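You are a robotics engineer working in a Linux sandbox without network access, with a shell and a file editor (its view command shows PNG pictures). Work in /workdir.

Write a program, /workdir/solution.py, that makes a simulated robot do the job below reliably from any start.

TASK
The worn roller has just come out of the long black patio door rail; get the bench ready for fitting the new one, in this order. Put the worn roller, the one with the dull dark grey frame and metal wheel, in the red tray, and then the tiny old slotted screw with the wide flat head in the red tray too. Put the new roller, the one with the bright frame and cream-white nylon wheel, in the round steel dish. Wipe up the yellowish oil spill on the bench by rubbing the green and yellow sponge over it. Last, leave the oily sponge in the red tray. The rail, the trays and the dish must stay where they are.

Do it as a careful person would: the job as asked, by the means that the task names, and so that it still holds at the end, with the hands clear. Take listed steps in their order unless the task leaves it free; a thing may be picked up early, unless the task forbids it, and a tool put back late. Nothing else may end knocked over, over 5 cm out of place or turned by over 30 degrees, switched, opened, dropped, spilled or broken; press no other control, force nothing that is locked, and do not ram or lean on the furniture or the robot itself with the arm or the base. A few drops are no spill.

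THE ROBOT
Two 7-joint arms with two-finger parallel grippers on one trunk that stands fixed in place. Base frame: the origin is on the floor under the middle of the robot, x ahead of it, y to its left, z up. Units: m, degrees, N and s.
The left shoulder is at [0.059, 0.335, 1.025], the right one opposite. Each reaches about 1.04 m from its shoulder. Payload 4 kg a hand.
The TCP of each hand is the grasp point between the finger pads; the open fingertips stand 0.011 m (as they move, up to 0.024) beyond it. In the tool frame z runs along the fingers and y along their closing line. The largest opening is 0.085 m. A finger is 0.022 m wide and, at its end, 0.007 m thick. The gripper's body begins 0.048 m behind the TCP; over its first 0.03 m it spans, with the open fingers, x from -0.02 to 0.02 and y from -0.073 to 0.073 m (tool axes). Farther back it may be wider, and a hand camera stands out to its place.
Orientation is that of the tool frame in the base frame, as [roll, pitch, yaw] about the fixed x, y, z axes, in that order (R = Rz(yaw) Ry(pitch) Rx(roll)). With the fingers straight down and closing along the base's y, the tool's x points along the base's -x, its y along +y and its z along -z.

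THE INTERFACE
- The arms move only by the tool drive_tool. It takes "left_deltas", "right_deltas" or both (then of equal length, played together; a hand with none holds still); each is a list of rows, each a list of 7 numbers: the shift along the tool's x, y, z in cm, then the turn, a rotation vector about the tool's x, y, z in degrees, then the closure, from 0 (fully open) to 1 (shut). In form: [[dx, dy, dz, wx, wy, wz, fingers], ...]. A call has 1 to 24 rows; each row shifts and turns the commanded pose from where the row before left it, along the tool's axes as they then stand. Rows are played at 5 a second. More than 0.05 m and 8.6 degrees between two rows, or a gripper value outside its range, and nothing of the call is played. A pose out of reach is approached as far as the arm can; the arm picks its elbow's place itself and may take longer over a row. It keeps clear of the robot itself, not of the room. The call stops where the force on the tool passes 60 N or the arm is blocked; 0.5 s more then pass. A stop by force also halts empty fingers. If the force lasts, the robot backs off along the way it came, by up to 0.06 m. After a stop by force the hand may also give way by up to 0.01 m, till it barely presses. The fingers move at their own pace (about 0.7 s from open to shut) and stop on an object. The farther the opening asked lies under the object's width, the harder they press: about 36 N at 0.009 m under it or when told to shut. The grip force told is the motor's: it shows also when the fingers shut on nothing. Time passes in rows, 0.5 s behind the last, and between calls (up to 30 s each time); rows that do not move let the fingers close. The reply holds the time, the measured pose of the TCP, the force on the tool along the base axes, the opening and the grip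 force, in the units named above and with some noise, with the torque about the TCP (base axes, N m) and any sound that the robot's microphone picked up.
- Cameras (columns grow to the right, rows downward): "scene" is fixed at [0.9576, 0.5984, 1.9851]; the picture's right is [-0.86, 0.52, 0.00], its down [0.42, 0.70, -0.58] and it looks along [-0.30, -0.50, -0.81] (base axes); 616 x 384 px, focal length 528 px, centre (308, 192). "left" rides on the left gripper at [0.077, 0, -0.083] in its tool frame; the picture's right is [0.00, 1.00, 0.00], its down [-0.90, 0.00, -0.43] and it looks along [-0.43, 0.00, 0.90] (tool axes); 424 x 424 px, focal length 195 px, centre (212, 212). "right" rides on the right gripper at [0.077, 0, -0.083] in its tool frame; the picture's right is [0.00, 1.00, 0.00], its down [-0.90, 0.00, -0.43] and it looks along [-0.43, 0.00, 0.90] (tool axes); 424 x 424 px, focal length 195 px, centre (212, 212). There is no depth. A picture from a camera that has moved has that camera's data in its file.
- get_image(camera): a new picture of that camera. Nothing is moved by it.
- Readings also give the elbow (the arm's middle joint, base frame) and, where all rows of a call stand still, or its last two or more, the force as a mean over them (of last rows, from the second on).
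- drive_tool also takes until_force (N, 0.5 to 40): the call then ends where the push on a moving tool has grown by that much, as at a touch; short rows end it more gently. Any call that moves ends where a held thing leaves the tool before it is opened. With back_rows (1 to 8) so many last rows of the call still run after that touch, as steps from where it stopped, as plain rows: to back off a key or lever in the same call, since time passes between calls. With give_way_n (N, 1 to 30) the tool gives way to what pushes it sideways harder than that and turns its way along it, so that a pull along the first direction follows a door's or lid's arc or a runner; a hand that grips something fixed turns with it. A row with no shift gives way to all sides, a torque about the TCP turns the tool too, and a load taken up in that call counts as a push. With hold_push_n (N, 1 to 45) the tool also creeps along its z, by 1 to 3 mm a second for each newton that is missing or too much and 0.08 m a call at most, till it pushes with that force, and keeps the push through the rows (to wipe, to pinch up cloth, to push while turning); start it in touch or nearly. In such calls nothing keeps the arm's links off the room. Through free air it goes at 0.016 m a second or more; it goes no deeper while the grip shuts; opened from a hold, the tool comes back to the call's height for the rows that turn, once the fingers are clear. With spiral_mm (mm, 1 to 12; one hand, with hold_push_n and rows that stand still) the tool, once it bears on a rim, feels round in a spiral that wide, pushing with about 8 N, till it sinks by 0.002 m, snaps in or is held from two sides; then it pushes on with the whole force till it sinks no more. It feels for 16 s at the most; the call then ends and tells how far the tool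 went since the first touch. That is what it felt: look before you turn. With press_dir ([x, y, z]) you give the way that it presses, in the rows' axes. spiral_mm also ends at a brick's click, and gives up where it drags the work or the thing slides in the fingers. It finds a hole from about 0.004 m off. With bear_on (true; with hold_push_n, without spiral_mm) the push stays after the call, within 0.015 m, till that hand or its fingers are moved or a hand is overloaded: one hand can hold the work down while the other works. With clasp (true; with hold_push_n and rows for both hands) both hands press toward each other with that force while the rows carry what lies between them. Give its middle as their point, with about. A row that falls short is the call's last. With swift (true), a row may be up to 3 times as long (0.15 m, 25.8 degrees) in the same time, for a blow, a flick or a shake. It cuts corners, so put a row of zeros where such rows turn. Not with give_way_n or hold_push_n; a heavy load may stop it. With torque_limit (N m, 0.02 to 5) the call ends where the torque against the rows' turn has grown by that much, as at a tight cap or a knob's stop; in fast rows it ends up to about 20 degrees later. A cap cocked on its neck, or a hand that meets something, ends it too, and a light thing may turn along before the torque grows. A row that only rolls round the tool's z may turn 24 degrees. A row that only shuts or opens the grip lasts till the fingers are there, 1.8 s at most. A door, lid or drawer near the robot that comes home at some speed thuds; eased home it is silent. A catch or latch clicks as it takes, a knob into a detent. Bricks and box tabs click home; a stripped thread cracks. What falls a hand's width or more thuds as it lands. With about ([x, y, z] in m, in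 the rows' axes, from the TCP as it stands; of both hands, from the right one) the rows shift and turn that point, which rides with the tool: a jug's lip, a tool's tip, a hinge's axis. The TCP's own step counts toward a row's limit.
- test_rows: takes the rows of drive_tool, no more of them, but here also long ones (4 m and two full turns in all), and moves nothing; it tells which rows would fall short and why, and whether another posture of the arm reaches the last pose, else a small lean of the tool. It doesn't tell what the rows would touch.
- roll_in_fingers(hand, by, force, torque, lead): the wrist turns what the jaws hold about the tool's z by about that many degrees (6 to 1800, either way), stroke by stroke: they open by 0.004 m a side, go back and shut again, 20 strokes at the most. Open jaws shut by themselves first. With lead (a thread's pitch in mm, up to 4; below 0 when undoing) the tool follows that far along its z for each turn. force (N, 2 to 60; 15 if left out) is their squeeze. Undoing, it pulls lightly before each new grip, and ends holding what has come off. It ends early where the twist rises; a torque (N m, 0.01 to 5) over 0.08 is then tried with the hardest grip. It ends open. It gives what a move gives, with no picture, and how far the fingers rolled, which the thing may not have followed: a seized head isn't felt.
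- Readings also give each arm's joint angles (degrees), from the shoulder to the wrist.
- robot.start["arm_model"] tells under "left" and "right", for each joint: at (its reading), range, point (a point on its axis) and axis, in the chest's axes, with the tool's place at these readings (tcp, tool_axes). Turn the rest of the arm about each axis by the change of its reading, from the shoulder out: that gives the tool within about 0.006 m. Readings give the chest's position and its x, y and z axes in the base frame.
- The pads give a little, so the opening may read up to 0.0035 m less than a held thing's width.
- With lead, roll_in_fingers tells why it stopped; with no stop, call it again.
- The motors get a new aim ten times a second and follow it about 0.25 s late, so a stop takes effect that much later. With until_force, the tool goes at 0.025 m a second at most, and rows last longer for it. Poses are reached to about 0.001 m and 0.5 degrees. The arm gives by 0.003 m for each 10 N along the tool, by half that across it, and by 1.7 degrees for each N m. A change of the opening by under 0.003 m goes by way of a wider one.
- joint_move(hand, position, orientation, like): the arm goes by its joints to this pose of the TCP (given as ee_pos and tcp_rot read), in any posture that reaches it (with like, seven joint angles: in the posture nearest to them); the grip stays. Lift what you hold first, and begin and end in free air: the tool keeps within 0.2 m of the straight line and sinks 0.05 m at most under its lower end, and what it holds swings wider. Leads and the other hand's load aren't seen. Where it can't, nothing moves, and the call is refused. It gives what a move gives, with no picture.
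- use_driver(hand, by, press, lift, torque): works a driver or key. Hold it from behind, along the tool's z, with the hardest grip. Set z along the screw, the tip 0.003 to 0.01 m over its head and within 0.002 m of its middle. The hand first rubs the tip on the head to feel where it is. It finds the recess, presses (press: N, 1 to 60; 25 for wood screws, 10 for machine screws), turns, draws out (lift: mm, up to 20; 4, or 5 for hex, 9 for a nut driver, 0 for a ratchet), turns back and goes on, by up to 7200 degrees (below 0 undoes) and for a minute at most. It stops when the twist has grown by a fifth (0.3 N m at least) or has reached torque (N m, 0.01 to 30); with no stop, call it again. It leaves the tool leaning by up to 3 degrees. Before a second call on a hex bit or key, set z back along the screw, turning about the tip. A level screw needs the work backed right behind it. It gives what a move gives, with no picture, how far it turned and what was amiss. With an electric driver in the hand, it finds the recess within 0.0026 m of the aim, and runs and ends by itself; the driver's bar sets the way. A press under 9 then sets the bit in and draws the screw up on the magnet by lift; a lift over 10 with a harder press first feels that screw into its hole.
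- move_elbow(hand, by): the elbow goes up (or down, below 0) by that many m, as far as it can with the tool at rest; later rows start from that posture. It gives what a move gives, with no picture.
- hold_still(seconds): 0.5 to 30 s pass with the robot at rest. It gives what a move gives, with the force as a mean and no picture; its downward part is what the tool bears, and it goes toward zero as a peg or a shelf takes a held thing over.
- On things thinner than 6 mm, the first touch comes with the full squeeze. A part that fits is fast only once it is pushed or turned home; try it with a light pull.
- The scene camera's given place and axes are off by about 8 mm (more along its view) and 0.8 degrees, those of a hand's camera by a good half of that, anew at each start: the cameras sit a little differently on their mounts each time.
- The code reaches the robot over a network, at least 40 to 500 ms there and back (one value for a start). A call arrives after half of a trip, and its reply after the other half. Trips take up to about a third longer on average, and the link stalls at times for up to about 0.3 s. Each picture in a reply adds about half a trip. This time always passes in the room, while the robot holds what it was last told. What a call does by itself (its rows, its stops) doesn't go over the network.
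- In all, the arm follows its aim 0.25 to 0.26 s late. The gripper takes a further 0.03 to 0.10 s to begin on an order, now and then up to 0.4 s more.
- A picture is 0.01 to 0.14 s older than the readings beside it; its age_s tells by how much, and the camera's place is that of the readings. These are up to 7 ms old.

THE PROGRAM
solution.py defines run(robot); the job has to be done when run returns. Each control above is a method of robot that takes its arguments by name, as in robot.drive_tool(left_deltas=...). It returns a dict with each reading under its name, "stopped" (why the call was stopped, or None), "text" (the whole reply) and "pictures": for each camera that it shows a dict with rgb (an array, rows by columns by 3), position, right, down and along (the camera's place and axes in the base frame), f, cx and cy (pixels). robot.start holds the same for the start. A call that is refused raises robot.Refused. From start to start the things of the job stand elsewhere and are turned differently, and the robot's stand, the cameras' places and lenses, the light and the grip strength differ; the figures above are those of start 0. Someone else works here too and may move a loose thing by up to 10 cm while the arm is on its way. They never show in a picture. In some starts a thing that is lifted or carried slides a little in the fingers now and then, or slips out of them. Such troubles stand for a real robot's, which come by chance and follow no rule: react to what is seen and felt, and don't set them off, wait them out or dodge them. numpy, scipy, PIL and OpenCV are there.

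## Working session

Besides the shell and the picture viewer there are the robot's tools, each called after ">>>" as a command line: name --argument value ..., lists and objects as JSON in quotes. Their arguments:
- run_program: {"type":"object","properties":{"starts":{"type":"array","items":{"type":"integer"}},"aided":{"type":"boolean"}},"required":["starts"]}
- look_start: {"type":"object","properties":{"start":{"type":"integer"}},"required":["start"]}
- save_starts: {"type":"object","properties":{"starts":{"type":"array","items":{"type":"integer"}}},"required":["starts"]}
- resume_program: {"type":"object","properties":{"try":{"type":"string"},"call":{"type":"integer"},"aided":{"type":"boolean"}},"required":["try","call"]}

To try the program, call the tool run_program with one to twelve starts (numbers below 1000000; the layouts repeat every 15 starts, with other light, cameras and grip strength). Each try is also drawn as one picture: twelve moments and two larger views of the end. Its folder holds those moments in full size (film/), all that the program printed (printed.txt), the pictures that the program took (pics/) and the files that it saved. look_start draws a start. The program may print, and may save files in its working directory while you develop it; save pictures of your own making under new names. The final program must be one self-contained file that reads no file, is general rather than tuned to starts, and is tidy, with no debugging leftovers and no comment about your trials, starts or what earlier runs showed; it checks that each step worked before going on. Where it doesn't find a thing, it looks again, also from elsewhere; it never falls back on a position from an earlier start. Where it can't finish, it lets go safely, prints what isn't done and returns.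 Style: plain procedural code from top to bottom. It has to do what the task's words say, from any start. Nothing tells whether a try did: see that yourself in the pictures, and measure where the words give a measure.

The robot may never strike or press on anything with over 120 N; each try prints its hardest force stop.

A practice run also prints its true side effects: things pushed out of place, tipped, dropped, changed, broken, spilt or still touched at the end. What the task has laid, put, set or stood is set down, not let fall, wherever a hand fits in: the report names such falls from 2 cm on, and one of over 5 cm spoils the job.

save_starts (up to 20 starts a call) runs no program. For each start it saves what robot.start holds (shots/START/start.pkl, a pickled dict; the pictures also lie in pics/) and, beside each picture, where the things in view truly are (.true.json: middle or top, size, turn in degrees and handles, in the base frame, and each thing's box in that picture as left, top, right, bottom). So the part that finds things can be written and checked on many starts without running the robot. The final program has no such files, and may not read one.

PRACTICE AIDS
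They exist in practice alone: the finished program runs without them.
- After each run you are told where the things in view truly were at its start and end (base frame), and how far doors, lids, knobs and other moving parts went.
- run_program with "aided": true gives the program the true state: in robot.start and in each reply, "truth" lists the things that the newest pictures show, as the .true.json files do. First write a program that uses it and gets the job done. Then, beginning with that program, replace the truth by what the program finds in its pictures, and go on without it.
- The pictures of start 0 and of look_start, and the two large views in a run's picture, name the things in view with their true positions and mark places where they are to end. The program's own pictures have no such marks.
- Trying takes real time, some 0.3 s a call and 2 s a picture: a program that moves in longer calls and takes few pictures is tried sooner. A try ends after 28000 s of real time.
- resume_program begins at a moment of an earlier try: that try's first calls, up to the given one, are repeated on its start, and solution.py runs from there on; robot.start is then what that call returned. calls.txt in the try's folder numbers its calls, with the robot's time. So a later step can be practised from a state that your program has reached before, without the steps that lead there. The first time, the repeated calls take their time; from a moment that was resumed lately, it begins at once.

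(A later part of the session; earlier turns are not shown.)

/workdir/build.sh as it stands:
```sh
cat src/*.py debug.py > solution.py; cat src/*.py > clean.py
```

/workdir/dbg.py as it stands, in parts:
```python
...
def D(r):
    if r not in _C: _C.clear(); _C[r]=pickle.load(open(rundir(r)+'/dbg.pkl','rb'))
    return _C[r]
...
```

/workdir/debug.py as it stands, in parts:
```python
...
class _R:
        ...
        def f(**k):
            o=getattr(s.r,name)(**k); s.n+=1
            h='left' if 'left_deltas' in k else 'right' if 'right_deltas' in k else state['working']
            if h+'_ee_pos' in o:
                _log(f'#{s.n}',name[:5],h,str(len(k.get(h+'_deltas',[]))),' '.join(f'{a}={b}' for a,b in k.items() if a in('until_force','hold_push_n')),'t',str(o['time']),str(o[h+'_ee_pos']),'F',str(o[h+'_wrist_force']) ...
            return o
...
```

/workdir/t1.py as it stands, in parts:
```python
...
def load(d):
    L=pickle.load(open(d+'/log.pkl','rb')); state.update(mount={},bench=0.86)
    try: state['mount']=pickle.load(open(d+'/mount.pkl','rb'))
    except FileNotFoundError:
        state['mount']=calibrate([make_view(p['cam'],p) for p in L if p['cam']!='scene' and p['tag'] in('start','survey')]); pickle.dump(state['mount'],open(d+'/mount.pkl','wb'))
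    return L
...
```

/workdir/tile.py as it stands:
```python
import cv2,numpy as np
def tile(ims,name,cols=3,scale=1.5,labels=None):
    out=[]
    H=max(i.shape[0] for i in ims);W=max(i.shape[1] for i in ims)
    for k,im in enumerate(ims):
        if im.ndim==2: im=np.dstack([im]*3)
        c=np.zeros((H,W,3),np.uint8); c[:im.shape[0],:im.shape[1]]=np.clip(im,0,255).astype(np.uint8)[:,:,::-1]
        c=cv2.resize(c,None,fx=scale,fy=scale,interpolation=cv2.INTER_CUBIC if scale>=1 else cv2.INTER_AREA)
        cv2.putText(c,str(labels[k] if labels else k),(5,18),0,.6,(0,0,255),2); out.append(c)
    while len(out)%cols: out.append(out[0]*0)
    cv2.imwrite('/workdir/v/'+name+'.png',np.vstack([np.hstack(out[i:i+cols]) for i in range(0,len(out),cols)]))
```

```bash
cd /workdir; cat runs/046_start179836/calls.txt | cut -c1-120 | tail -42;  ls runs/046_start179836/pics/*.png | wc -l
```

```text
22 32.3 s drive_tool
23 33.3 s drive_tool
24 34.1 s drive_tool
25 34.9 s drive_tool
26 35.7 s drive_tool
27 36.5 s drive_tool
28 37.3 s drive_tool
29 38.1 s drive_tool
30 39.0 s drive_tool
31 39.1 s get_image
32 40.0 s drive_tool
33 40.8 s drive_tool
34 41.6 s drive_tool
35 41.7 s get_image
36 42.6 s drive_tool
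37 43.4 s drive_tool
38 44.2 s drive_tool
39 44.3 s get_image
40 45.2 s drive_tool
41 46.0 s drive_tool
42 46.8 s drive_tool
43 47.6 s drive_tool
44 48.4 s drive_tool
45 49.2 s drive_tool
46 49.3 s get_image
47 50.2 s drive_tool
48 51.0 s drive_tool
49 51.8 s drive_tool
50 51.9 s get_image
51 83.3 s drive_tool
52 84.1 s drive_tool
53 85.0 s drive_tool
54 90.4 s drive_tool
55 95.8 s drive_tool
56 101.2 s drive_tool
57 106.6 s drive_tool
58 112.0 s drive_tool
59 117.4 s drive_tool
60 122.0 s drive_tool
61 122.8 s drive_tool
62 123.7 s drive_tool
63 124.5 s drive_tool
14
```

View /workdir/runs/046_start179836/film.png

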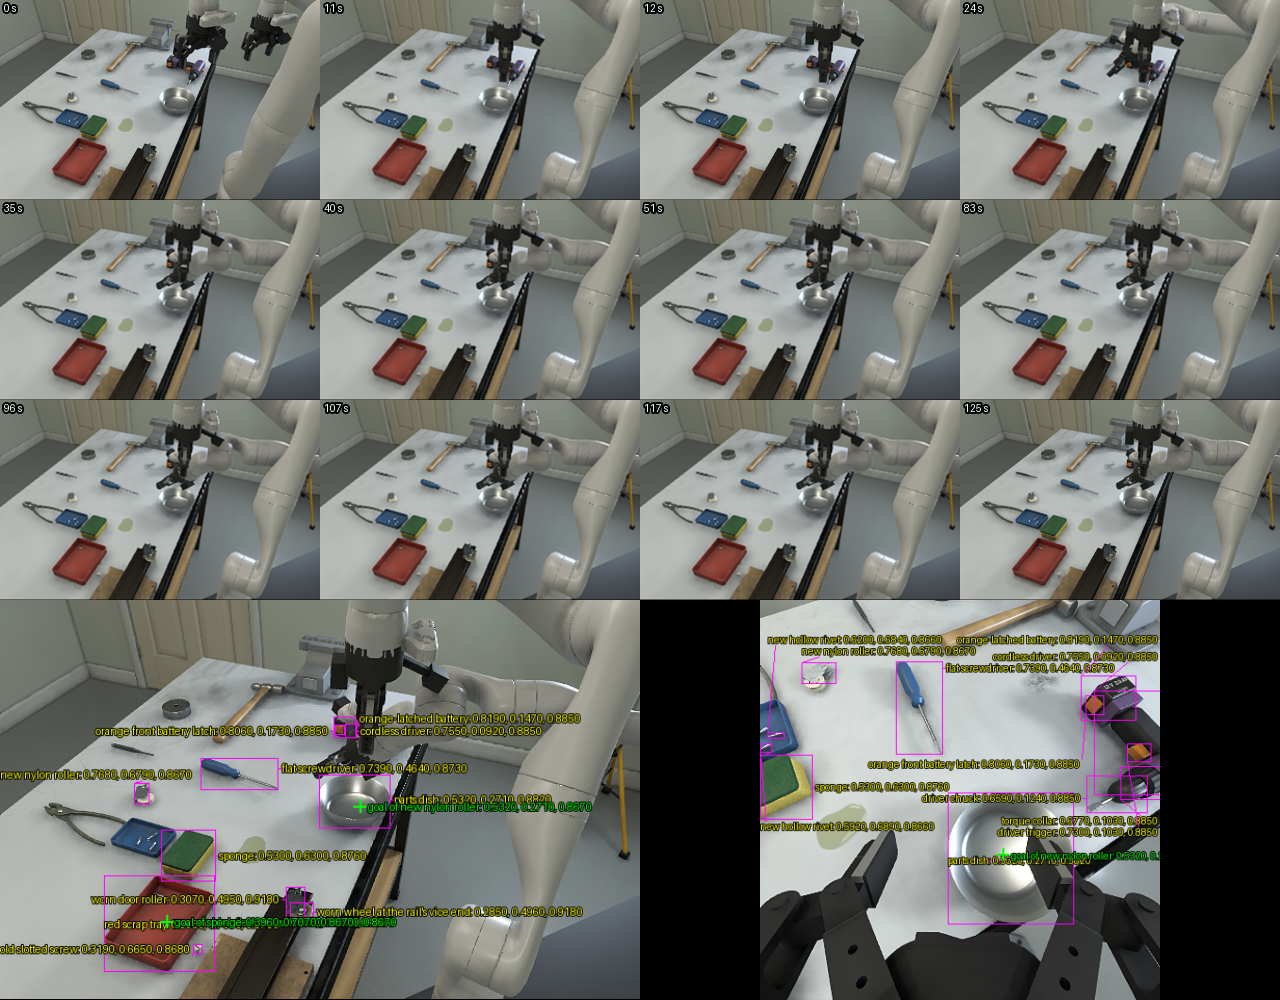

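```bash
cd /workdir; head -24 runs/046_start179836/calls.txt; cat debug.py; cat tr.sh; python3 - <<'E'
import cv2,glob
from tile import tile
fs=sorted(glob.glob('runs/046_start440400/pics/*.png'))[-5:]
tile([cv2.imread(f)[:,:,::-1] for f in fs[1:]],'o1',4,1,[f[-13:] for f in fs[1:]])
E
```

```text
1 5.5 s drive_tool
2 6.9 s drive_tool
3 9.6 s drive_tool
4 10.4 s drive_tool
5 11.2 s drive_tool
6 12.0 s drive_tool
7 12.1 s get_image
8 18.3 s drive_tool
9 18.4 s get_image
10 21.7 s drive_tool
11 21.8 s get_image
12 23.9 s drive_tool
13 23.9 s get_image
14 27.0 s drive_tool
15 27.9 s drive_tool
16 28.7 s drive_tool
17 28.8 s get_image
18 29.6 s drive_tool
19 30.4 s drive_tool
20 31.3 s drive_tool
21 31.4 s get_image
22 32.3 s drive_tool
23 33.3 s drive_tool
24 34.1 s drive_tool


# ---- development wrapper
import pickle as _pk, time as _t, traceback as _tb
_L=[]; _F=[None]; _D=[0]
def _fmt(x):
    if isinstance(x,np.ndarray): return np.array2string(x,precision=4,suppress_small=True,max_line_width=300) if x.size<9 else f'<{x.shape}>'
    if isinstance(x,dict):
        if 'light' in x: return 'v%s'%x['picture'].get('n','')
        return '{'+' '.join(f'{k}={_fmt(v)}' for k,v in x.items())+'}'
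    if isinstance(x,(list,tuple)): return '['+','.join(_fmt(v) for v in x[:5])+']'
    if isinstance(x,(float,np.floating)): return f'{x:.4g}'
    return str(x)
def _log(*a):
    _F[0].write('  '*_D[0]+' '.join(a)+'\n'); _F[0].flush()
def _trace(n,pre):
    f=globals()[n]
    def g(*a,**k):
        if pre: _log('>',n,*map(_fmt,a))
        _D[0]+=1; t=_t.time()
        try: r=f(*a,**k)
        finally: _D[0]-=1
        _log('<',n,*([] if pre else map(_fmt,a)),'=>',_fmt(r),'(%.1fs)'%(_t.time()-t) if _t.time()-t>3 else '')
        if n=='find_things': _log('   places',_fmt(state['places']),_fmt(state.get('specks')))
        return r
    globals()[n]=g
for _n in 'spot specks plan_grip guess_bench_height feel_bench find_things brightness travel oil_left oil_patches plan_drag lump sponge_has_moved'.split():
    if _n in globals(): _trace(_n,False)
for _n in 'look_closer search identify_screw close_on pick_up set_down deliver look_after move_to wipe rub drag make_grippable sweep_under_rail sweep recover lift note_place check_container part_from_sponge'.split():
    if _n in globals(): _trace(_n,True)
class _R:
    def __init__(s,r): s.r=r; s.start=r.start; s.Refused=r.Refused; s.n=0
    def get_image(s,camera):
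        o=s.r.get_image(camera=camera); s.n+=1; p=o['pictures'][camera]
        p.update(n=len(_L),cam=camera,truth=o.get('truth'),call=s.n)
        if camera!='scene': p.update(width=width_of(camera),load=load_of(camera),pose=pose_of(camera))
        p['state']=_pk.dumps({k:v for k,v in state.items() if k not in('robot','map','reading','clutter','survey')})
        p['reading']={k:v for k,v in state['reading'].items() if k!='pictures'}
        _L.append(p); _log(f'#{s.n} pic v{p["n"]}',camera); return o
    def __getattr__(s,name):
        def f(**k):
            o=getattr(s.r,name)(**k); s.n+=1
            h='left' if 'left_deltas' in k else 'right' if 'right_deltas' in k else state['working']
            if h+'_ee_pos' in o:
                _log(f'#{s.n}',name[:5],h,str(len(k.get(h+'_deltas',[]))),' '.join(f'{a}={b}' for a,b in k.items() if a in('until_force','hold_push_n')),'t',str(o['time']),str(o[h+'_ee_pos']),'F',str(o[h+'_wrist_force']),'w',str(o[h+'_width']),'g',str(o[h+'_grasp_force']),str(o['stopped'] or '')[:110],*[f'{a}:{b}' for a,b in o.items() if 'sound' in a or 'heard' in a])
            return o
        return f
_run=run
def run(robot):
    _L.clear(); _F[0]=open('trace.txt','w'); _D[0]=0
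    try: _run(_R(robot))
    except Exception: print(_tb.format_exc()[-900:])
    finally:
        _pk.dump(dict(pics=_L,state={k:v for k,v in state.items() if k not in('robot','map','reading','survey')}),open('dbg.pkl','wb')); _F[0].close()
d=$(ls -d runs/*_start$1 | tail -1); grep -v -e brightness -e '< travel' -e 'places {' -e oil_patches -e '< specks' $d/trace.txt | sed -n "/${2:-move_to}/,/${3:-ZZZ}/p" | sed -e 's/the force on the tool changed.*/touch/; s/  */ /g; s/until_force/uf/; s/ drive//; s/stopped in//; s/(\w* hand)//; s/side=1 //' | cut -c1-170
```

View /workdir/v/o1.png

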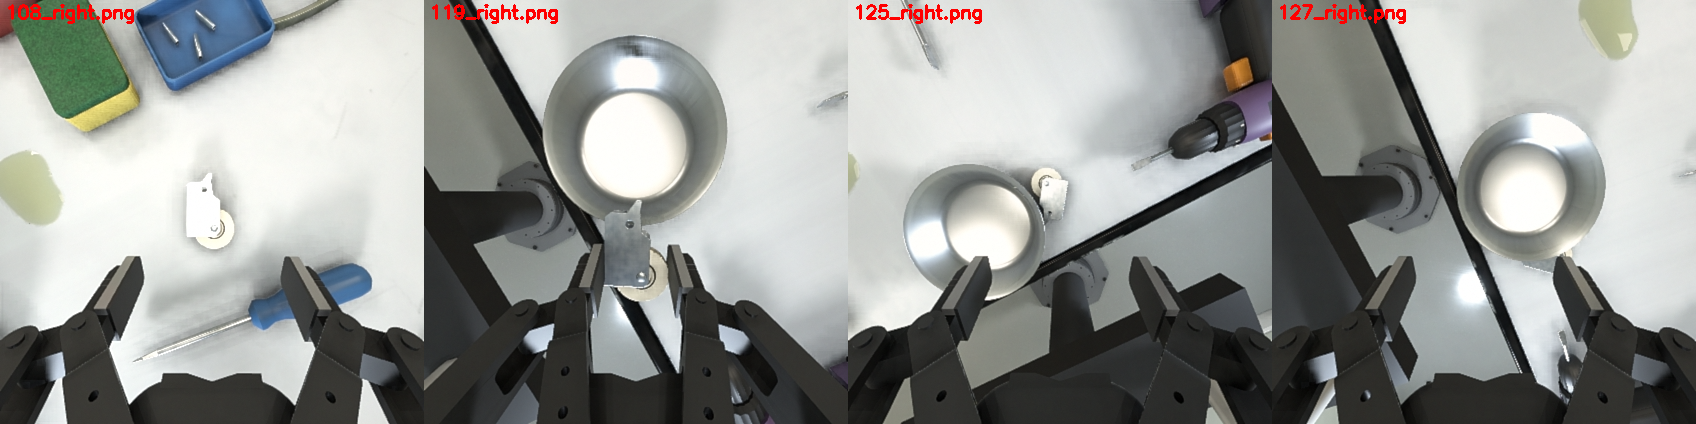

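```bash
cd /workdir; cp -r src bak/src_046; sh build.sh; md5sum clean.py
```

```text
dc93dadc22ad36a182bdeb568f8e7aea  clean.py
```

>>> run_program --starts '[179836,440400]' --aided true

```text
start 179836: the program ran to its end; ended at 127 s after 64 calls; force stops 0; side effects: sponge was laid on the spill, not wiped over it; picture: runs/047_start179836/film.png
truly, at the start (base frame, m): worn door roller middle [0.307, 0.495, 0.918], turned -25.0 degrees; red scrap tray middle [0.396, 0.707, 0.875], turned -45.0 degrees; old slotted screw middle [0.319, 0.665, 0.868], turned -155.0 degrees; new nylon roller middle [0.768, 0.679, 0.867], turned -18.0 degrees; parts dish middle [0.532, 0.271, 0.882], turned -179.0 degrees; sponge middle [0.53, 0.63, 0.876]; worn wheel at the rail's vice end middle [0.285, 0.496, 0.918], turned to 0.0 degrees (shut 0.0, open 360.0); driver chuck middle [0.659, 0.124, 0.885], turned to -0.0 degrees (shut 0.0, open 360.0); torque collar middle [0.677, 0.103, 0.885], turned to 80.0 degrees (shut 0.0, open 240.0); direction switch middle [0.69, 0.045, 0.885], slid to 0.014 (shut 0.0, open 0.014); driver trigger middle [0.73, 0.103, 0.885], slid to -0.0 (shut 0.0, open 0.008); cordless driver middle [0.755, 0.092, 0.885], turned 131.0 degrees
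truly, at the end (base frame, m): worn door roller middle [0.307, 0.495, 0.918], turned -25.0 degrees; red scrap tray middle [0.396, 0.707, 0.875], turned -45.0 degrees; old slotted screw middle [0.319, 0.665, 0.868], turned -155.0 degrees; new nylon roller middle [0.768, 0.679, 0.867], turned -18.0 degrees; parts dish middle [0.532, 0.271, 0.882], turned -179.0 degrees; sponge middle [0.53, 0.63, 0.876]; driver chuck middle [0.659, 0.124, 0.885], turned to -0.0 degrees (shut 0.0, open 360.0); worn wheel at the rail's vice end middle [0.285, 0.496, 0.918], turned to 0.0 degrees (shut 0.0, open 360.0); torque collar middle [0.677, 0.103, 0.885], turned to 80.0 degrees (shut 0.0, open 240.0); driver trigger middle [0.73, 0.103, 0.885], slid to -0.0 (shut 0.0, open 0.008); flat screwdriver middle [0.739, 0.464, 0.873], turned -142.0 degrees; orange front battery latch middle [0.806, 0.173, 0.885], turned to -0.0 degrees (shut 0.0, open 7.0); cordless driver middle [0.755, 0.092, 0.885], turned 131.0 degrees; orange-latched battery middle [0.819, 0.147, 0.885], turned 131.0 degrees; new hollow rivet middle [0.592, 0.689, 0.866], turned -127.0 degrees; new hollow rivet middle [0.62, 0.684, 0.866], turned -149.0 degrees
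truly, parts that move: worn wheel at the rail's vice end turns from 0 (shut) to 360 (open) degrees: 0 at the start, 0 to 0 on the way, 0 at the end; driver chuck turns from 0 (shut) to 360 (open) degrees: -0 at the start, -0 to -0 on the way, -0 at the end; torque collar turns from 0 (shut) to 240 (open) degrees: 80 at the start, 80 to 80 on the way, 80 at the end; direction switch slides from 0 (shut) to 14 (open) mm: 14 at the start, 14 to 14 on the way, 14 at the end; driver trigger slides from 0 (shut) to 8 (open) mm: -0 at the start, -0 to -0 on the way, -0 at the end; orange front battery latch turns from 0 (shut) to 7 (open) degrees: -0 at the start, -0 to -0 on the way, -0 at the end
Stopped: the bench is not where it was seen. Not done: worn roller into the red tray; screw into the red tray; new roller into the dish; wiping up the oil; sponge into the red tray; the last check.

start 440400: the program ran to its end; ended at 339 s after 145 calls; force stops 0; side effects: none; picture: runs/047_start440400/film.png
truly, at the start (base frame, m): worn door roller middle [0.518, 0.133, 0.918], turned -70.0 degrees; red scrap tray middle [0.73, 0.22, 0.875], turned -90.0 degrees; old slotted screw middle [0.737, -0.081, 0.868], turned -77.0 degrees; new nylon roller middle [0.809, -0.09, 0.867], turned 63.0 degrees; parts dish middle [0.526, -0.133, 0.882], turned 87.0 degrees; sponge middle [0.77, 0.07, 0.876]; worn wheel at the rail's vice end middle [0.502, 0.149, 0.918], turned to 0.0 degrees (shut 0.0, open 360.0); driver chuck middle [0.503, -0.379, 0.885], turned to -0.0 degrees (shut 0.0, open 360.0); torque collar middle [0.501, -0.406, 0.885], turned to 80.0 degrees (shut 0.0, open 240.0); direction switch middle [0.469, -0.456, 0.885], slid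 to 0.014 (shut 0.0, open 0.014); deck board offcut middle [0.538, 0.284, 0.872], turned -90.0 degrees; driver trigger middle [0.539, -0.444, 0.885], slid to -0.0 (shut 0.0, open 0.008); cordless driver middle [0.549, -0.47, 0.885], turned 86.0 degrees; orange front battery latch middle [0.643, -0.448, 0.885], turned to -0.0 degrees (shut 0.0, open 7.0); orange-latched battery middle [0.633, -0.476, 0.885], turned 86.0 degrees
truly, at the end (base frame, m): worn door roller middle [0.731, 0.175, 0.871], turned -46.0 degrees; red scrap tray middle [0.73, 0.22, 0.875], turned -90.0 degrees; old slotted screw middle [0.767, 0.202, 0.872], turned -43.0 degrees; new nylon roller middle [0.53, -0.12, 0.871], turned 44.0 degrees; parts dish middle [0.526, -0.133, 0.882], turned 87.0 degrees; sponge middle [0.732, 0.243, 0.88]; direction switch middle [0.469, -0.456, 0.885], slid to 0.014 (shut 0.0, open 0.014); torque collar middle [0.501, -0.406, 0.885], turned to 80.0 degrees (shut 0.0, open 240.0); patio door rail middle [0.529, 0.52, 0.898], turned -90.0 degrees; driver chuck middle [0.503, -0.379, 0.885], turned to -0.0 degrees (shut 0.0, open 360.0); cordless driver middle [0.549, -0.47, 0.885], turned 86.0 degrees; driver trigger middle [0.539, -0.444, 0.885], slid to -0.0 (shut 0.0, open 0.008); deck board offcut middle [0.538, 0.284, 0.872], turned -90.0 degrees
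truly, parts that move: worn wheel at the rail's vice end turns from 0 (shut) to 360 (open) degrees: 0 at the start, 0 to 1.2 on the way, 1.2 at the end; driver chuck turns from 0 (shut) to 360 (open) degrees: -0 at the start, -0 to -0 on the way, -0 at the end; torque collar turns from 0 (shut) to 240 (open) degrees: 80 at the start, 80 to 80 on the way, 80 at the end; direction switch slides from 0 (shut) to 14 (open) mm: 14 at the start, 14 to 14 on the way, 14 at the end; driver trigger slides from 0 (shut) to 8 (open) mm: -0 at the start, -0 to -0 on the way, -0 at the end; orange front battery latch turns from 0 (shut) to 7 (open) degrees: -0 at the start, -0 to -0 on the way, -0 at the end; nylon roller wheel turns from 0 (shut) to 360 (open) degrees: -0 at the start, -0 to 1.4 on the way, 1.4 at the end; pliers handle turns from 0 (shut) to 26 (open) degrees: 11 at the start, 11 to 11 on the way, 11 at the end
The job is done.
```

```bash
cd /workdir; grep -v oil_patches runs/047_start179836/trace.txt | head -48 | cut -c1-260; python3 - <<'E'
from dbg import *
d=D(179836)
for n in range(0,7):
    r=d['pics'][n]['reading']
    print(n,{k:v for k,v in r.items() if any(s in k for s in('joint','elbow','ee_pos','tcp_rot','stopped'))})
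print(d['pics'][0]['reading']['text'][:700])
E
```

```text
  #1 drive right 24  t 5.5 [0.3614, -0.3998, 1.1626] F [-0.7, 0.0, -0.1] w 0.0849 g 0.0 
  #2 drive right 4  t 6.9 [0.3592, -0.4554, 1.1662] F [0.3, 0.8, 0.1] w 0.0849 g 0.1 
< travel right [  0.359   -0.455    1.1649 -21.8014   0.    ] => True (7.6s)
  #3 drive left 24  t 9.6 [0.3281, 0.3698, 1.1986] F [-0.1, 0.3, 0.2] w 0.0852 g 0.0 
  #4 drive left 4  t 10.4 [0.3281, 0.3696, 1.1984] F [-0.1, 0.2, 0.6] w 0.0852 g 0.0 
  #5 drive left 21  t 11.2 [0.3277, 0.3707, 1.1966] F [-0.2, -0.5, -0.2] w 0.0852 g 0.0 
  #6 drive left 20  t 12.0 [0.3273, 0.3719, 1.1956] F [-0.4, 0.0, 0.4] w 0.0852 g 0.0 
< travel left [ 0.3589  0.455   1.1649 21.8014  0.    ] => False (6.5s)
#7 pic v0 scene
  #8 drive right 19  t 18.3 [0.5001, 0.208, 1.0219] F [0.3, -0.4, 0.2] w 0.0849 g 0.0 
< travel right [ 0.4993  0.2082  1.0222  3.9536 25.    ] => True (7.7s)
#9 pic v1 right
  #10 drive right 13  t 21.7 [0.6195, 0.2452, 1.0155] F [0.5, 0.3, 0.7] w 0.0849 g 0.0 
< travel right [ 0.6194  0.2444  1.0169 91.2354 40.    ] => True (4.4s)
#11 pic v2 right
  #12 drive right 7  t 23.9 [0.6244, 0.34, 1.0159] F [0.1, -0.8, 0.5] w 0.0849 g 0.0 
< travel right [ 0.6239  0.3403  1.0169 50.0842 40.    ] => True 
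#13 pic v3 right
  #14 drive right 8  t 27.1 [0.5117, 0.3286, 1.0177] F [-0.4, -1.0, -0.2] w 0.0849 g 0.1 
  #15 drive right 4  t 27.9 [0.5118, 0.3286, 1.0174] F [0.5, 0.0, -0.3] w 0.0849 g 0.0 
  #16 drive right 4  t 28.7 [0.5118, 0.3286, 1.0175] F [0.8, 0.2, -0.8] w 0.0849 g 0.0 
< travel right [ 0.4597  0.322   1.0169 -1.1101 45.    ] => False (6.1s)
#17 pic v4 right
  #18 drive right 9  t 29.7 [0.5118, 0.3286, 1.0176] F [0.6, -0.7, -0.4] w 0.0849 g 0.1 
  #19 drive right 9  t 30.5 [0.5118, 0.3286, 1.0175] F [0.3, 0.9, -0.1] w 0.0849 g 0.2 
  #20 drive right 9  t 31.3 [0.5118, 0.3286, 1.0175] F [-0.2, 0.5, 1.6] w 0.0849 g 0.0 
< travel right [ 0.4019  0.337   1.0178 73.1608 35.    ] => False (4.0s)
#21 pic v5 right
    #22 drive right 22  t 32.3 [0.5109, 0.3266, 1.0173] F [-0.4, -1.2, 0.9] w 0.0849 g 0.0 
    #23 drive right 22  t 33.3 [0.5107, 0.3269, 1.0177] F [-0.3, 0.2, 0.1] w 0.0849 g 0.0 
    #24 drive right 22  t 34.1 [0.5107, 0.3269, 1.0176] F [-0.9, 0.3, -0.5] w 0.0849 g 0.1 
  < travel right [  0.3589  -0.455    1.1649 -21.8014   0.    ] => False (6.8s)
  #25 drive left 24  t 34.9 [0.3275, 0.3719, 1.1956] F [-0.2, 0.3, 0.5] w 0.0852 g 0.2 
  #26 drive left 7  t 35.7 [0.3275, 0.3719, 1.1956] F [0.9, -0.1, 0.0] w 0.0852 g 0.0 
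  #27 drive left 24  t 36.5 [0.3275, 0.3719, 1.1956] F [0.5, -0.4, 0.6] w 0.0852 g 0.0 
  #28 drive left 7  t 37.3 [0.3275, 0.3719, 1.1956] F [-0.3, -0.2, 0.0] w 0.0852 g 0.0 
  #29 drive left 24  t 38.1 [0.3275, 0.3719, 1.1956] F [-0.2, 0.4, 0.3] w 0.0852 g 0.0 
  #30 drive left 7  t 39.0 [0.3275, 0.3719, 1.1956] F [0.2, -0.2, 1.0] w 0.0852 g 0.2 
< travel left [ 0.2131  0.5009  1.0222 98.3172 25.    ] => False (15.7s)
#31 pic v6 left
  #32 drive left 19  t 40.0 [0.3275, 0.3719, 1.1956] F [-0.6, 0.6, 0.4] w 0.0852 g 0.0 
  #33 drive left 19  t 40.8 [0.3275, 0.3719, 1.1956] F [-0.5, -0.2, -0.1] w 0.0852 g 0.1 
  #34 drive left 19  t 41.6 [0.3275, 0.3719, 1.1956] F [0.0, -0.2, -0.4] w 0.0852 g 0.1 
< travel left [ 0.2897  0.7048  1.0299  8.1099 15.    ] => False (4.9s)
#35 pic v7 left
  #36 drive left 24  t 42.6 [0.3275, 0.3719, 1.1956] F [0.0, 0.0, -0.3] w 0.0852 g 0.0 
  #37 drive left 24  t 43.4 [0.3275, 0.3719, 1.1956] F [-0.5, -0.3, -0.2] w 0.0852 g 0.0 
  #38 drive left 24  t 44.3 [0.3275, 0.3719, 1.1956] F [-0.4, 0.6, -0.6] w 0.0852 g 0.0 
0 {'stopped': None, 'left_ee_pos': [0.3273, 0.3719, 1.1956], 'left_tcp_rot': [-179.9, 0.5, -120.0], 'left_joint angles': [-125.8, -36.4, -51.0, 83.0, -31.6, 117.5, -175.2], 'left_elbow': [0.1991, 0.1211, 1.3597], 'right_ee_pos': [0.3591, -0.4551, 1.1663], 'right_tcp_rot': [-180.0, -0.2, -21.6], 'right_joint angles': [14.8, 0.5, 38.7, 84.0, -0.4, 95.4, 2.3], 'right_elbow': [0.0695, -0.3338, 1.4447], "left joints allow a turn about the tool's z of": [360.0, 0.0]}
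1 {'stopped': None, 'left_ee_pos': [0.3275, 0.3719, 1.1956], 'left_tcp_rot': [-179.9, 0.4, -120.0], 'left_joint angles': [-125.8, -36.3, -51.1, 82.9, -31.7, 117.5, -175.2], 'left_elbow': [0.1991, 0.1211, 1.3597], 'right_ee_pos': [0.5001, 0.208, 1.0219], 'right_tcp_rot': [-179.8, -25.1, 3.6], 'right_joint angles': [54.2, 46.2, -14.4, 47.7, 32.8, 75.4, -64.7], 'right_elbow': [0.2425, -0.0879, 1.3168], "right joints allow a turn about the tool's z of": [10.0, -250.0]}
2 {'stopped': None, 'left_ee_pos': [0.3276, 0.3719, 1.1956], 'left_tcp_rot': [-179.9, 0.4, -120.0], 'left_joint angles': [-125.8, -36.3, -51.1, 82.9, -31.7, 117.5, -175.2], 'left_elbow': [0.1991, 0.1211, 1.3597], 'right_ee_pos': [0.6195, 0.2452, 1.0155], 'right_tcp_rot': [-179.7, -40.1, 91.3], 'right_joint angles': [24.2, 67.0, -61.1, 25.0, 25.9, 71.5, 47.5], 'right_elbow': [0.415, -0.1799, 1.1908], "right joints allow a turn about the tool's z of": [230.0, -130.0]}
3 {'stopped': None, 'left_ee_pos': [0.3275, 0.372, 1.1956], 'left_tcp_rot': [-179.9, 0.4, -120.0], 'left_joint angles': [-125.8, -36.3, -51.1, 82.9, -31.7, 117.5, -175.2], 'left_elbow': [0.1991, 0.1211, 1.3597], 'right_ee_pos': [0.6244, 0.34, 1.0159], 'right_tcp_rot': [179.8, -39.7, 50.2], 'right_joint angles': [43.4, 62.8, -34.9, 25.5, 36.7, 56.3, -9.1], 'right_elbow': [0.3352, -0.0803, 1.2189], "right joints allow a turn about the tool's z of": [170.0, -190.0]}
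4 {'stopped': None, 'left_ee_pos': [0.3275, 0.372, 1.1956], 'left_tcp_rot': [-179.9, 0.4, -120.0], 'left_joint angles': [-125.8, -36.3, -51.1, 82.9, -31.6, 117.5, -175.2], 'left_elbow': [0.1991, 0.1211, 1.3597], 'right_ee_pos': [0.5118, 0.3286, 1.0175], 'right_tcp_rot': [-179.9, -43.5, 14.9], 'right_joint angles': [77.6, 54.9, 30.7, 43.2, 9.0, 56.3, -53.6], 'right_elbow': [0.1386, 0.0072, 1.2627], "right joints allow a turn about the tool's z of": [0.0, -10.0]}
5 {'stopped': None, 'left_ee_pos': [0.3275, 0.372, 1.1956], 'left_tcp_rot': [-179.9, 0.4, -120.0], 'left_joint angles': [-125.8, -36.3, -51.1, 82.9, -31.6, 117.5, -175.2], 'left_elbow': [0.1991, 0.1211, 1.3597], 'right_ee_pos': [0.5118, 0.3286, 1.0175], 'right_tcp_rot': [-179.9, -43.6, 14.9], 'right_joint angles': [77.6, 54.9, 30.7, 43.2, 9.0, 56.3, -53.6], 'right_elbow': [0.1386, 0.0072, 1.2627], "right joints allow a turn about the tool's z of": [0.0, -10.0]}
6 {'stopped': None, 'left_ee_pos': [0.3275, 0.3719, 1.1956], 'left_tcp_rot': [-179.9, 0.4, -120.0], 'left_joint angles': [-125.8, -36.3, -51.1, 82.9, -31.7, 117.5, -175.2], 'left_elbow': [0.1991, 0.1211, 1.3597], 'right_ee_pos': [0.5107, 0.3269, 1.0176], 'right_tcp_rot': [-179.9, -43.6, 14.9], 'right_joint angles': [77.8, 54.5, 30.8, 44.0, 9.1, 55.9, -53.7], 'right_elbow': [0.1373, 0.0065, 1.2659], "left joints allow a turn about the tool's z of": [20.0, 0.0]}
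time: 12.0
left_ee_pos: [0.3273, 0.3719, 1.1956]
left_tcp_rot: [-179.9, 0.5, -120.0]
left_wrist_force: [-0.4, 0.0, 0.4]
left_wrist_torque: [0.01, 0.0, 0.02]
left_width: 0.0852
left_grasp_force: 0.0
left_joint angles: [-125.8, -36.4, -51.0, 83.0, -31.6, 117.5, -175.2]
left_elbow: [0.1991, 0.1211, 1.3597]
left hand out of reach, approached as far as the arm can: row 1 (row 1: joint 6, 7 at its end (1 is at the shoulder); short by 0.004 m and 7.0 degrees)
right_ee_pos: [0.3591, -0.4551, 1.1663]
right_tcp_rot: [-180.0, -0.2, -21.6]
right_wrist_force: [0.8, -0.4, 0.2]
right_wrist_torque: [-0.01, 0.03, 0.0]
right_width: 0.0849
right_grasp_force: 0.0
right_joint angles: [14.8, 0.5, 38.7, 84.0, -0.4
```

>>> save_starts --starts '[179836]'

```text
shots/179836: start.pkl, pics/000_scene.true.json, pics/000_right.true.json, pics/000_left.true.json
```

```bash
cd /workdir; python3 - <<'E'
import pickle,glob,numpy as np
s=pickle.load(open('shots/179836/start.pkl','rb'))
print({k:v for k,v in s.items() if k not in('pictures','text','arm_model','truth')})
for h in('left','right'): print(h,s['arm_model'][h])
rows=[]
for f in glob.glob('shots/*/start.pkl'):
    s=pickle.load(open(f,'rb')); rows.append((int(f.split('/')[1]),s['left_joint angles'],s['right_joint angles'],s['left_tcp_rot'],s['right_tcp_rot']))
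print(len(rows))
L=np.array([r[1] for r in rows]);R=np.array([r[2] for r in rows])
print(L.min(0),L.max(0));print(R.min(0),R.max(0))
print(set(tuple(np.abs(np.round(r[3]))) for r in rows))
for r in sorted(rows,key=lambda r:r[1][0])[:8]+sorted(rows,key=lambda r:r[1][0])[-4:]+sorted(rows,key=lambda r:r[2][0])[:4]+sorted(rows,key=lambda r:r[2][0])[-4:]: print(r[0],r[0]%15,r[1],r[2])
E
```

```text
{'stopped': None, 'time': 0.0, 'left_ee_pos': [0.3165, 0.3336, 1.2151], 'left_tcp_rot': [-180.0, 0.0, 180.0], 'left_wrist_force': [-0.6, -0.2, 0.3], 'left_wrist_torque': [-0.03, 0.01, -0.01], 'left_width': 0.0852, 'left_grasp_force': 0.1, 'left_joint angles': [-49.4, -7.5, -38.8, 80.3, -4.8, 105.5, -170.5], 'left_elbow': [0.0145, 0.2925, 1.4435], 'right_ee_pos': [0.3731, 0.0496, 1.1436], 'right_tcp_rot': [180.0, 0.0, 180.0], 'right_wrist_force': [-0.9, 0.7, 0.2], 'right_wrist_torque': [0.01, 0.03, 0.03], 'right_width': 0.0849, 'right_grasp_force': 0.0, 'right_joint angles': [51.3, 25.4, 1.8, 55.7, -0.8, 98.8, 130.3], 'right_elbow': [0.1748, -0.1913, 1.4061], 'chest position': [-0.0001, -0.0, 1.0249], 'chest axes': [[1.0, 0.0004, 0.0], [-0.0004, 1.0, 0.0], [0.0, 0.0, 1.0]]}
left {'at': [-49.36, -7.48, -38.76, 80.32, -4.85, 105.49, -170.47], 'range': [[-175.0, 175.0], [-126.0, 126.0], [-175.0, 175.0], [2.0, 145.0], [-175.0, 175.0], [-117.0, 117.0], [-175.0, 175.0]], 'point': [[0.06, 0.33, -0.1284], [0.0559, 0.3335, 0.0], [0.0332, 0.3169, 0.2086], [0.0166, 0.2898, 0.4167], [0.2159, 0.3169, 0.4717], [0.3166, 0.3337, 0.5], [0.3166, 0.3335, 0.3326]], 'axis': [[0.0, 0.0, -1.0], [-0.7588, 0.6513, 0.0], [-0.0848, -0.0988, 0.9915], [-0.1875, 0.9789, 0.0815], [0.9504, 0.1598, 0.2668], [-0.1658, 0.9862, 0.0001], [-0.0003, 0.0, -1.0]], 'slides': [False, False, False, False, False, False, False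], 'tcp': [0.3166, 0.3335, 0.1905], 'tool_axes': [[-1.0, -0.0003, 0.0003], [-0.0003, 1.0, 0.0], [-0.0003, 0.0, -1.0]]}
right {'at': [51.26, 25.43, 1.8, 55.72, -0.78, 98.82, 130.26], 'range': [[-175.0, 175.0], [-126.0, 126.0], [-175.0, 175.0], [2.0, 145.0], [-175.0, 175.0], [-117.0, 117.0], [-175.0, 175.0]], 'point': [[0.06, -0.33, -0.1284], [0.0642, -0.3334, 0.0], [0.1257, -0.2669, 0.19], [0.1773, -0.1923, 0.3799], [0.3055, -0.031, 0.4119], [0.373, 0.049, 0.4283], [0.373, 0.0492, 0.2608]], 'axis': [[0.0, 0.0, 1.0], [-0.78, 0.6257, 0.0], [-0.2687, -0.3349, -0.9031], [-0.7619, 0.6475, -0.0135], [-0.6383, -0.7542, -0.154], [-0.7633, 0.646, 0.0], [-0.0004, -0.0005, 1.0]], 'slides': [False, False, False, False, False, False, False], 'tcp': [0.373, 0.0493, 0.1188], 'tool_axes': [[-1.0, -0.0004, -0.0004], [-0.0004, 1.0, 0.0005], [0.0004, 0.0005, -1.0]]}
41
[ -49.4  -28.4  -73.8   67.4  -13.    84.8 -170.5] [132.   22.5  95.1  86.1  28.5 106.  160.9]
[-43.2 -26.6 -81.3  45.2  -1.9  84.9 128.5] [123.4  28.4  72.3  86.8  26.6 107.1 153.2]
{(np.float64(180.0), np.float64(0.0), np.float64(180.0))}
179836 1 [-49.4, -7.5, -38.8, 80.3, -4.8, 105.5, -170.5] [51.3, 25.4, 1.8, 55.7, -0.8, 98.8, 130.3]
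73 13 [-36.9, 16.6, -73.8, 76.6, 16.1, 98.3, 146.1] [30.7, 2.6, -0.6, 79.9, 0.0, 97.5, 148.7]
21 6 [-35.6, 14.8, -69.3, 78.5, 13.9, 95.9, 148.3] [15.4, 19.4, -21.5, 68.4, 7.0, 93.4, 144.6]
10 10 [-30.7, 4.8, 9.5, 80.4, -0.8, 94.9, -139.9] [-41.8, 17.4, -77.5, 85.3, 17.0, 90.8, 145.1]
16 1 [-19.4, -2.0, -1.0, 84.8, 0.0, 97.2, -161.6] [54.3, 27.9, 3.8, 53.1, -1.9, 99.0, 128.8]
0 0 [-5.4, 15.8, -39.8, 78.7, 10.0, 89.1, 146.5] [36.3, 8.6, -0.3, 76.2, 0.0, 95.1, 143.4]
14 14 [-1.5, 6.4, -20.7, 86.1, 2.3, 87.9, 160.9] [35.4, 8.4, -1.0, 74.4, 0.1, 97.2, 143.6]
1 1 [-0.7, 20.2, 40.7, 76.9, -13.0, 87.6, -139.8] [51.5, 28.4, 0.0, 45.2, -0.1, 106.4, 128.5]
26 11 [39.9, 9.2, 3.9, 72.7, -0.6, 98.1, 143.8] [123.4, -26.6, 72.3, 79.6, 26.6, 107.1, 135.3]
51 6 [55.2, -2.2, 26.6, 78.2, 1.0, 103.7, 151.6] [32.9, 6.6, -1.8, 74.0, 0.2, 99.4, 145.3]
6 6 [59.8, -3.2, 30.7, 78.9, 1.7, 103.9, 151.3] [30.8, 5.0, -2.3, 72.2, 0.2, 102.8, 147.0]
36 6 [132.0, -28.4, 95.1, 80.3, 28.5, 96.0, 147.0] [9.6, 6.7, -28.1, 80.4, 3.2, 93.7, 142.6]
40 10 [33.0, 6.8, -1.9, 73.0, 0.2, 100.2, 145.2] [-43.2, 19.5, -81.3, 86.8, 19.2, 90.1, 142.5]
10 10 [-30.7, 4.8, 9.5, 80.4, -0.8, 94.9, -139.9] [-41.8, 17.4, -77.5, 85.3, 17.0, 90.8, 145.1]
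4 4 [35.5, 10.2, -2.2, 67.8, 0.4, 102.0, 142.4] [-41.6, 17.4, -79.2, 78.0, 17.3, 98.2, 145.4]
23 8 [33.8, 7.3, -1.2, 71.2, 0.2, 101.5, 145.0] [-31.6, 17.8, -69.0, 83.6, 16.6, 89.9, 143.5]
1 1 [-0.7, 20.2, 40.7, 76.9, -13.0, 87.6, -139.8] [51.5, 28.4, 0.0, 45.2, -0.1, 106.4, 128.5]
16 1 [-19.4, -2.0, -1.0, 84.8, 0.0, 97.2, -161.6] [54.3, 27.9, 3.8, 53.1, -1.9, 99.0, 128.8]
41 11 [34.9, 8.5, -1.0, 69.2, 0.2, 102.3, 144.1] [75.2, -8.5, 41.8, 82.1, 5.8, 104.2, 147.7]
26 11 [39.9, 9.2, 3.9, 72.7, -0.6, 98.1, 143.8] [123.4, -26.6, 72.3, 79.6, 26.6, 107.1, 135.3]
```

```bash
cd /workdir; grep -c '< travel.*False' runs/0[2-4]*/trace.txt | grep -v ':0' ; ls runs/0[2-4]*/trace.txt | wc -l; grep -H slipped runs/*/printed.txt | sed 's/printed.txt//; s/ slipped.*//' | tr '\n' ';'; echo; for f in $(grep -l slipped runs/0[2-4]*/printed.txt); do d=$(dirname $f); [ -f $d/trace.txt ] && { echo $d; grep -B1 '> recover' $d/trace.txt | grep '#' | sed 's/  */ /g' | cut -c1-200; grep -B1 '< recover' $d/trace.txt | grep search | sed 's/  */ /g' | cut -c1-100; }; done; cat ed.py
```

```text
runs/030_start146/trace.txt:1
runs/047_start179836/trace.txt:11
127
runs/029_start138/:The worn roller;runs/029_start140/:The worn roller;runs/029_start140/:The screw;runs/029_start140/:The new roller;runs/029_start140/:The sponge;runs/029_start143/:The worn roller;runs/029_start143/:The screw;runs/029_start143/:The screwdriver;runs/029_start144/:The worn roller;runs/029_start144/:The screw;runs/029_start144/:The new roller;runs/029_start146/:The worn roller;runs/046_start440400/:The new roller;
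runs/029_start138
 #45 drive left 11 t 133.6 [0.7022, 0.2429, 0.9619] F [0.2, 0.3, -0.3] w 0.0 g 27.5 
runs/029_start140
 #45 drive left 10 t 124.8 [0.7038, 0.2417, 0.9578] F [-0.7, 0.8, -1.0] w 0.0001 g 29.4 
 #95 drive left 8 t 214.8 [0.6552, 0.2145, 0.9636] F [0.0, -0.5, -0.4] w 0.0 g 30.7 
 #148 drive right 8 t 294.5 [0.5734, -0.3226, 0.9399] F [0.1, 0.1, 0.3] w 0.0 g 30.0 
 #170 drive left 9 t 342.3 [0.6645, 0.0114, 0.9196] F [0.4, 0.8, -0.3] w 0.0401 g 0.1 
 < search => {at=[0.6069 0.1325 0.8598] side=1 score=0.3892 yaw=135.3} (8.7s)
 < search => {at=[0.6144 0.1038 0.8598] side=1 score=0.3683 yaw=140} (9.0s)
 < search => {at=[ 0.5867 -0.3174 0.8638] side=1 score=0.4699 yaw=25.92} (7.9s)
 < search => {at=[ 0.6361 -0.1122 0.8598] side=1 score=0.5307 yaw=178.5} (12.7s)
runs/029_start143
 #47 drive left 11 t 139.4 [0.6981, 0.2415, 0.933] F [0.0, -1.2, -0.4] w 0.0 g 20.1 
 #74 drive left 5 t 191.6 [0.6511, 0.2909, 0.9617] F [0.2, 0.3, 0.2] w 0.0001 g 18.6 
 #117 drive left 17 t 283.1 [0.3355, 0.2322, 0.9724] F [0.3, -0.9, 0.5] w 0.0001 g 17.8 
 < search => {at=[0.731 0.3009 0.8639] side=1 score=0.5035 yaw=-40.01} (11.5s)
 < search => {at=[0.6601 0.2931 0.8599] yaw=0 side=1 score=0} (9.5s)
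 < search => {at=[0.5256 0.0357 0.8599] side=1 score=0.6365 yaw=-98.72} (71.6s)
runs/029_start144
 #44 drive left 9 t 131.7 [0.7023, 0.2923, 0.9611] F [-0.2, -0.8, 0.0] w 0.0002 g 28.3 
 #108 drive left 5 t 241.3 [0.7614, 0.2043, 0.9362] F [0.7, 0.3, -0.4] w 0.0 g 28.5 
 #130 drive right 7 t 281.4 [0.5555, -0.2778, 0.9621] F [0.3, 0.3, 0.5] w 0.0 g 28.9 
 < search => {at=[0.6114 0.171 0.8598] side=1 score=0.3509 yaw=-59.31} (10.9s)
 < search => {at=[0.7629 0.2041 0.8638] yaw=0 side=1 score=0} (9.9s)
 < search => {at=[ 0.6317 -0.3138 0.8598] side=1 score=0.4528 yaw=76.12} (13.9s)
runs/029_start146
 #45 drive left 10 t 147.8 [0.6556, 0.2379, 0.9603] F [-0.6, -0.6, -0.7] w 0.0 g 31.9 
import glob
def sub(a,b):
    hits=[f for f in glob.glob('/workdir/src/*.py') if a in open(f).read()]
    assert len(hits)==1 and open(hits[0]).read().count(a)==1,(hits,a)
    s=open(hits[0]).read(); open(hits[0],'w').write(s.replace(a,b))
def fn(name,text):
    """replace a whole top-level function"""
    import re
    for f in glob.glob('/workdir/src/*.py'):
        s=open(f).read(); m=re.search(r'^def %s\(.*?(?=^\S|\Z)'%name,s,re.S|re.M)
        if m:
            open(f,'w').write(s[:m.start()]+(text.strip('\n')+'\n\n\n' if text else '')+s[m.end():]); return
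    raise KeyError(name)
```

```bash
cd /workdir; cat exphead.py; cat > solution.py <<'E'
def run(robot):
    print("\n".join(l for l in robot.start["text"].split("\n") if not l.startswith(("left","chest"))))
E
tail -25 runs/029_start140/solution.py | grep -n -i -e drop -e slip | cut -c1-200; grep '< travel.*False' -B4 runs/030_start146/trace.txt | cut -c1-200
```

```text
def _restore(robot,d,n):
    d=_pk.load(open('/workdir/runs/'+d+'/dbg.pkl','rb')); state.update(d['state']); state.update(_pk.loads(d['pics'][n]['state'])); state.update(robot=robot,reading=d['pics'][n]['reading']); build_map()
def _tr(robot,name,cam='scene'):
    t=[t for t in robot.get_image(camera=cam)['truth'] if t['name'].endswith(name)]
    return [(x['centre'],x.get('yaw'),x.get('tilt'),x.get('size')) for x in t]
14:_rng=np.random.default_rng(); _dropped=set(); _play=play
17:    if held and held['hand']==hand and not o and len(rows)>4 and held['name'] not in _dropped and _rng.random()<0.45:
18:        _dropped.add(held['name']); k=int(_rng.integers(2,len(rows)))
19:        _play(hand,rows[:k]); _log('DROP',held['name'],_fmt(posed(held['foot'],pose_of(hand))))
25:    _dropped.clear(); _run2(robot)
      #92 pic v25 right
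        #93 drive right 14  t 242.9 [0.7839, -0.3758, 0.9998] F [0.5, 0.4, -0.7] w 0.0853 g 0.0 
        #94 drive right 3  t 244.0 [0.7827, -0.374, 1.0] F [0.0, 0.0, 0.2] w 0.0853 g 0.0 
        #95 drive right 3  t 245.2 [0.7826, -0.3719, 0.999] F [-0.9, -1.0, 0.8] w 0.0853 g 0.3 
      < travel right [ 0.7856 -0.3657  0.9995 40.2602 15.    ] => False (6.0s)
```

>>> resume_program --try "046_start440400" --call 99

```text
start 440400: the program ran to its end; ended at 262 s after 0 calls; force stops 0; side effects: roller nylon was dropped, not set down; sponge was laid on the spill, not wiped over it; new nylon roller was let fall 5 cm into its place; picture: runs/049_start440400/film.png
truly, at the start (base frame, m): worn door roller middle [0.518, 0.133, 0.918], turned -70.0 degrees; red scrap tray middle [0.73, 0.22, 0.875], turned -90.0 degrees; old slotted screw middle [0.737, -0.081, 0.868], turned -77.0 degrees; new nylon roller middle [0.809, -0.09, 0.867], turned 63.0 degrees; parts dish middle [0.526, -0.133, 0.882], turned 87.0 degrees; sponge middle [0.77, 0.07, 0.876]; worn wheel at the rail's vice end middle [0.502, 0.149, 0.918], turned to 0.0 degrees (shut 0.0, open 360.0); driver chuck middle [0.503, -0.379, 0.885], turned to -0.0 degrees (shut 0.0, open 360.0); torque collar middle [0.501, -0.406, 0.885], turned to 80.0 degrees (shut 0.0, open 240.0); direction switch middle [0.469, -0.456, 0.885], slid to 0.014 (shut 0.0, open 0.014); deck board offcut middle [0.538, 0.284, 0.872], turned -90.0 degrees; driver trigger middle [0.539, -0.444, 0.885], slid to -0.0 (shut 0.0, open 0.008); cordless driver middle [0.549, -0.47, 0.885], turned 86.0 degrees; orange front battery latch middle [0.643, -0.448, 0.885], turned to -0.0 degrees (shut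 0.0, open 7.0); orange-latched battery middle [0.633, -0.476, 0.885], turned 86.0 degrees
truly, at the end (base frame, m): worn door roller middle [0.714, 0.198, 0.871], turned 1.0 degrees; red scrap tray middle [0.73, 0.22, 0.875], turned -90.0 degrees; old slotted screw middle [0.764, 0.202, 0.872], turned -43.0 degrees; new nylon roller middle [0.515, -0.22, 0.867], turned 143.0 degrees; parts dish middle [0.526, -0.133, 0.882], turned 87.0 degrees; sponge middle [0.77, 0.07, 0.876]; nylon roller wheel middle [0.538, -0.225, 0.867], turned to 357.9 degrees (shut 0.0, open 360.0); driver chuck middle [0.503, -0.379, 0.885], turned to -0.0 degrees (shut 0.0, open 360.0); driver trigger middle [0.539, -0.444, 0.885], slid to -0.0 (shut 0.0, open 0.008); cordless driver middle [0.549, -0.47, 0.885], turned 86.0 degrees; patio door rail middle [0.529, 0.52, 0.898], turned -90.0 degrees; flat screwdriver middle [0.801, -0.195, 0.873], turned 173.0 degrees; deck board offcut middle [0.538, 0.284, 0.872], turned -90.0 degrees; worn wheel at the rail's vice end middle [0.694, 0.188, 0.871], turned to 1.5 degrees (shut 0.0, open 360.0)
truly, parts that move: worn wheel at the rail's vice end turns from 0 (shut) to 360 (open) degrees: 0 at the start, 0 to 1.5 on the way, 1.5 at the end; driver chuck turns from 0 (shut) to 360 (open) degrees: -0 at the start, -0 to -0 on the way, -0 at the end; torque collar turns from 0 (shut) to 240 (open) degrees: 80 at the start, 80 to 80 on the way, 80 at the end; direction switch slides from 0 (shut) to 14 (open) mm: 14 at the start, 14 to 14 on the way, 14 at the end; driver trigger slides from 0 (shut) to 8 (open) mm: -0 at the start, -0 to -0 on the way, -0 at the end; orange front battery latch turns from 0 (shut) to 7 (open) degrees: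 -0 at the start, -0 to -0 on the way, -0 at the end; nylon roller wheel turns from 0 (shut) to 360 (open) degrees: -0 at the start, -0 to 357.9 on the way, 357.9 at the end; pliers handle turns from 0 (shut) to 26 (open) degrees: 11 at the start, 11 to 11 on the way, 11 at the end
time: 261.6
right_ee_pos: [0.4884, -0.1982, 0.9578]
right_tcp_rot: [-180.0, -20.2, 48.2]
right_wrist_force: [-1.1, 0.5, -0.2]
right_wrist_torque: [-0.09, -0.02, -0.04]
right_width: 0.0
right_grasp_force: 32.0
right_joint angles: [-43.4, 39.6, -81.7, 109.6, 44.6, 49.7, -6.3]
right_elbow: [0.2423, -0.5204, 1.3547]
right joints allow a turn about the tool's z of: [220.0, -210.0]
stopped in row 4 (right hand): the held thing left the tool; the commanded pose is now the measured one
```

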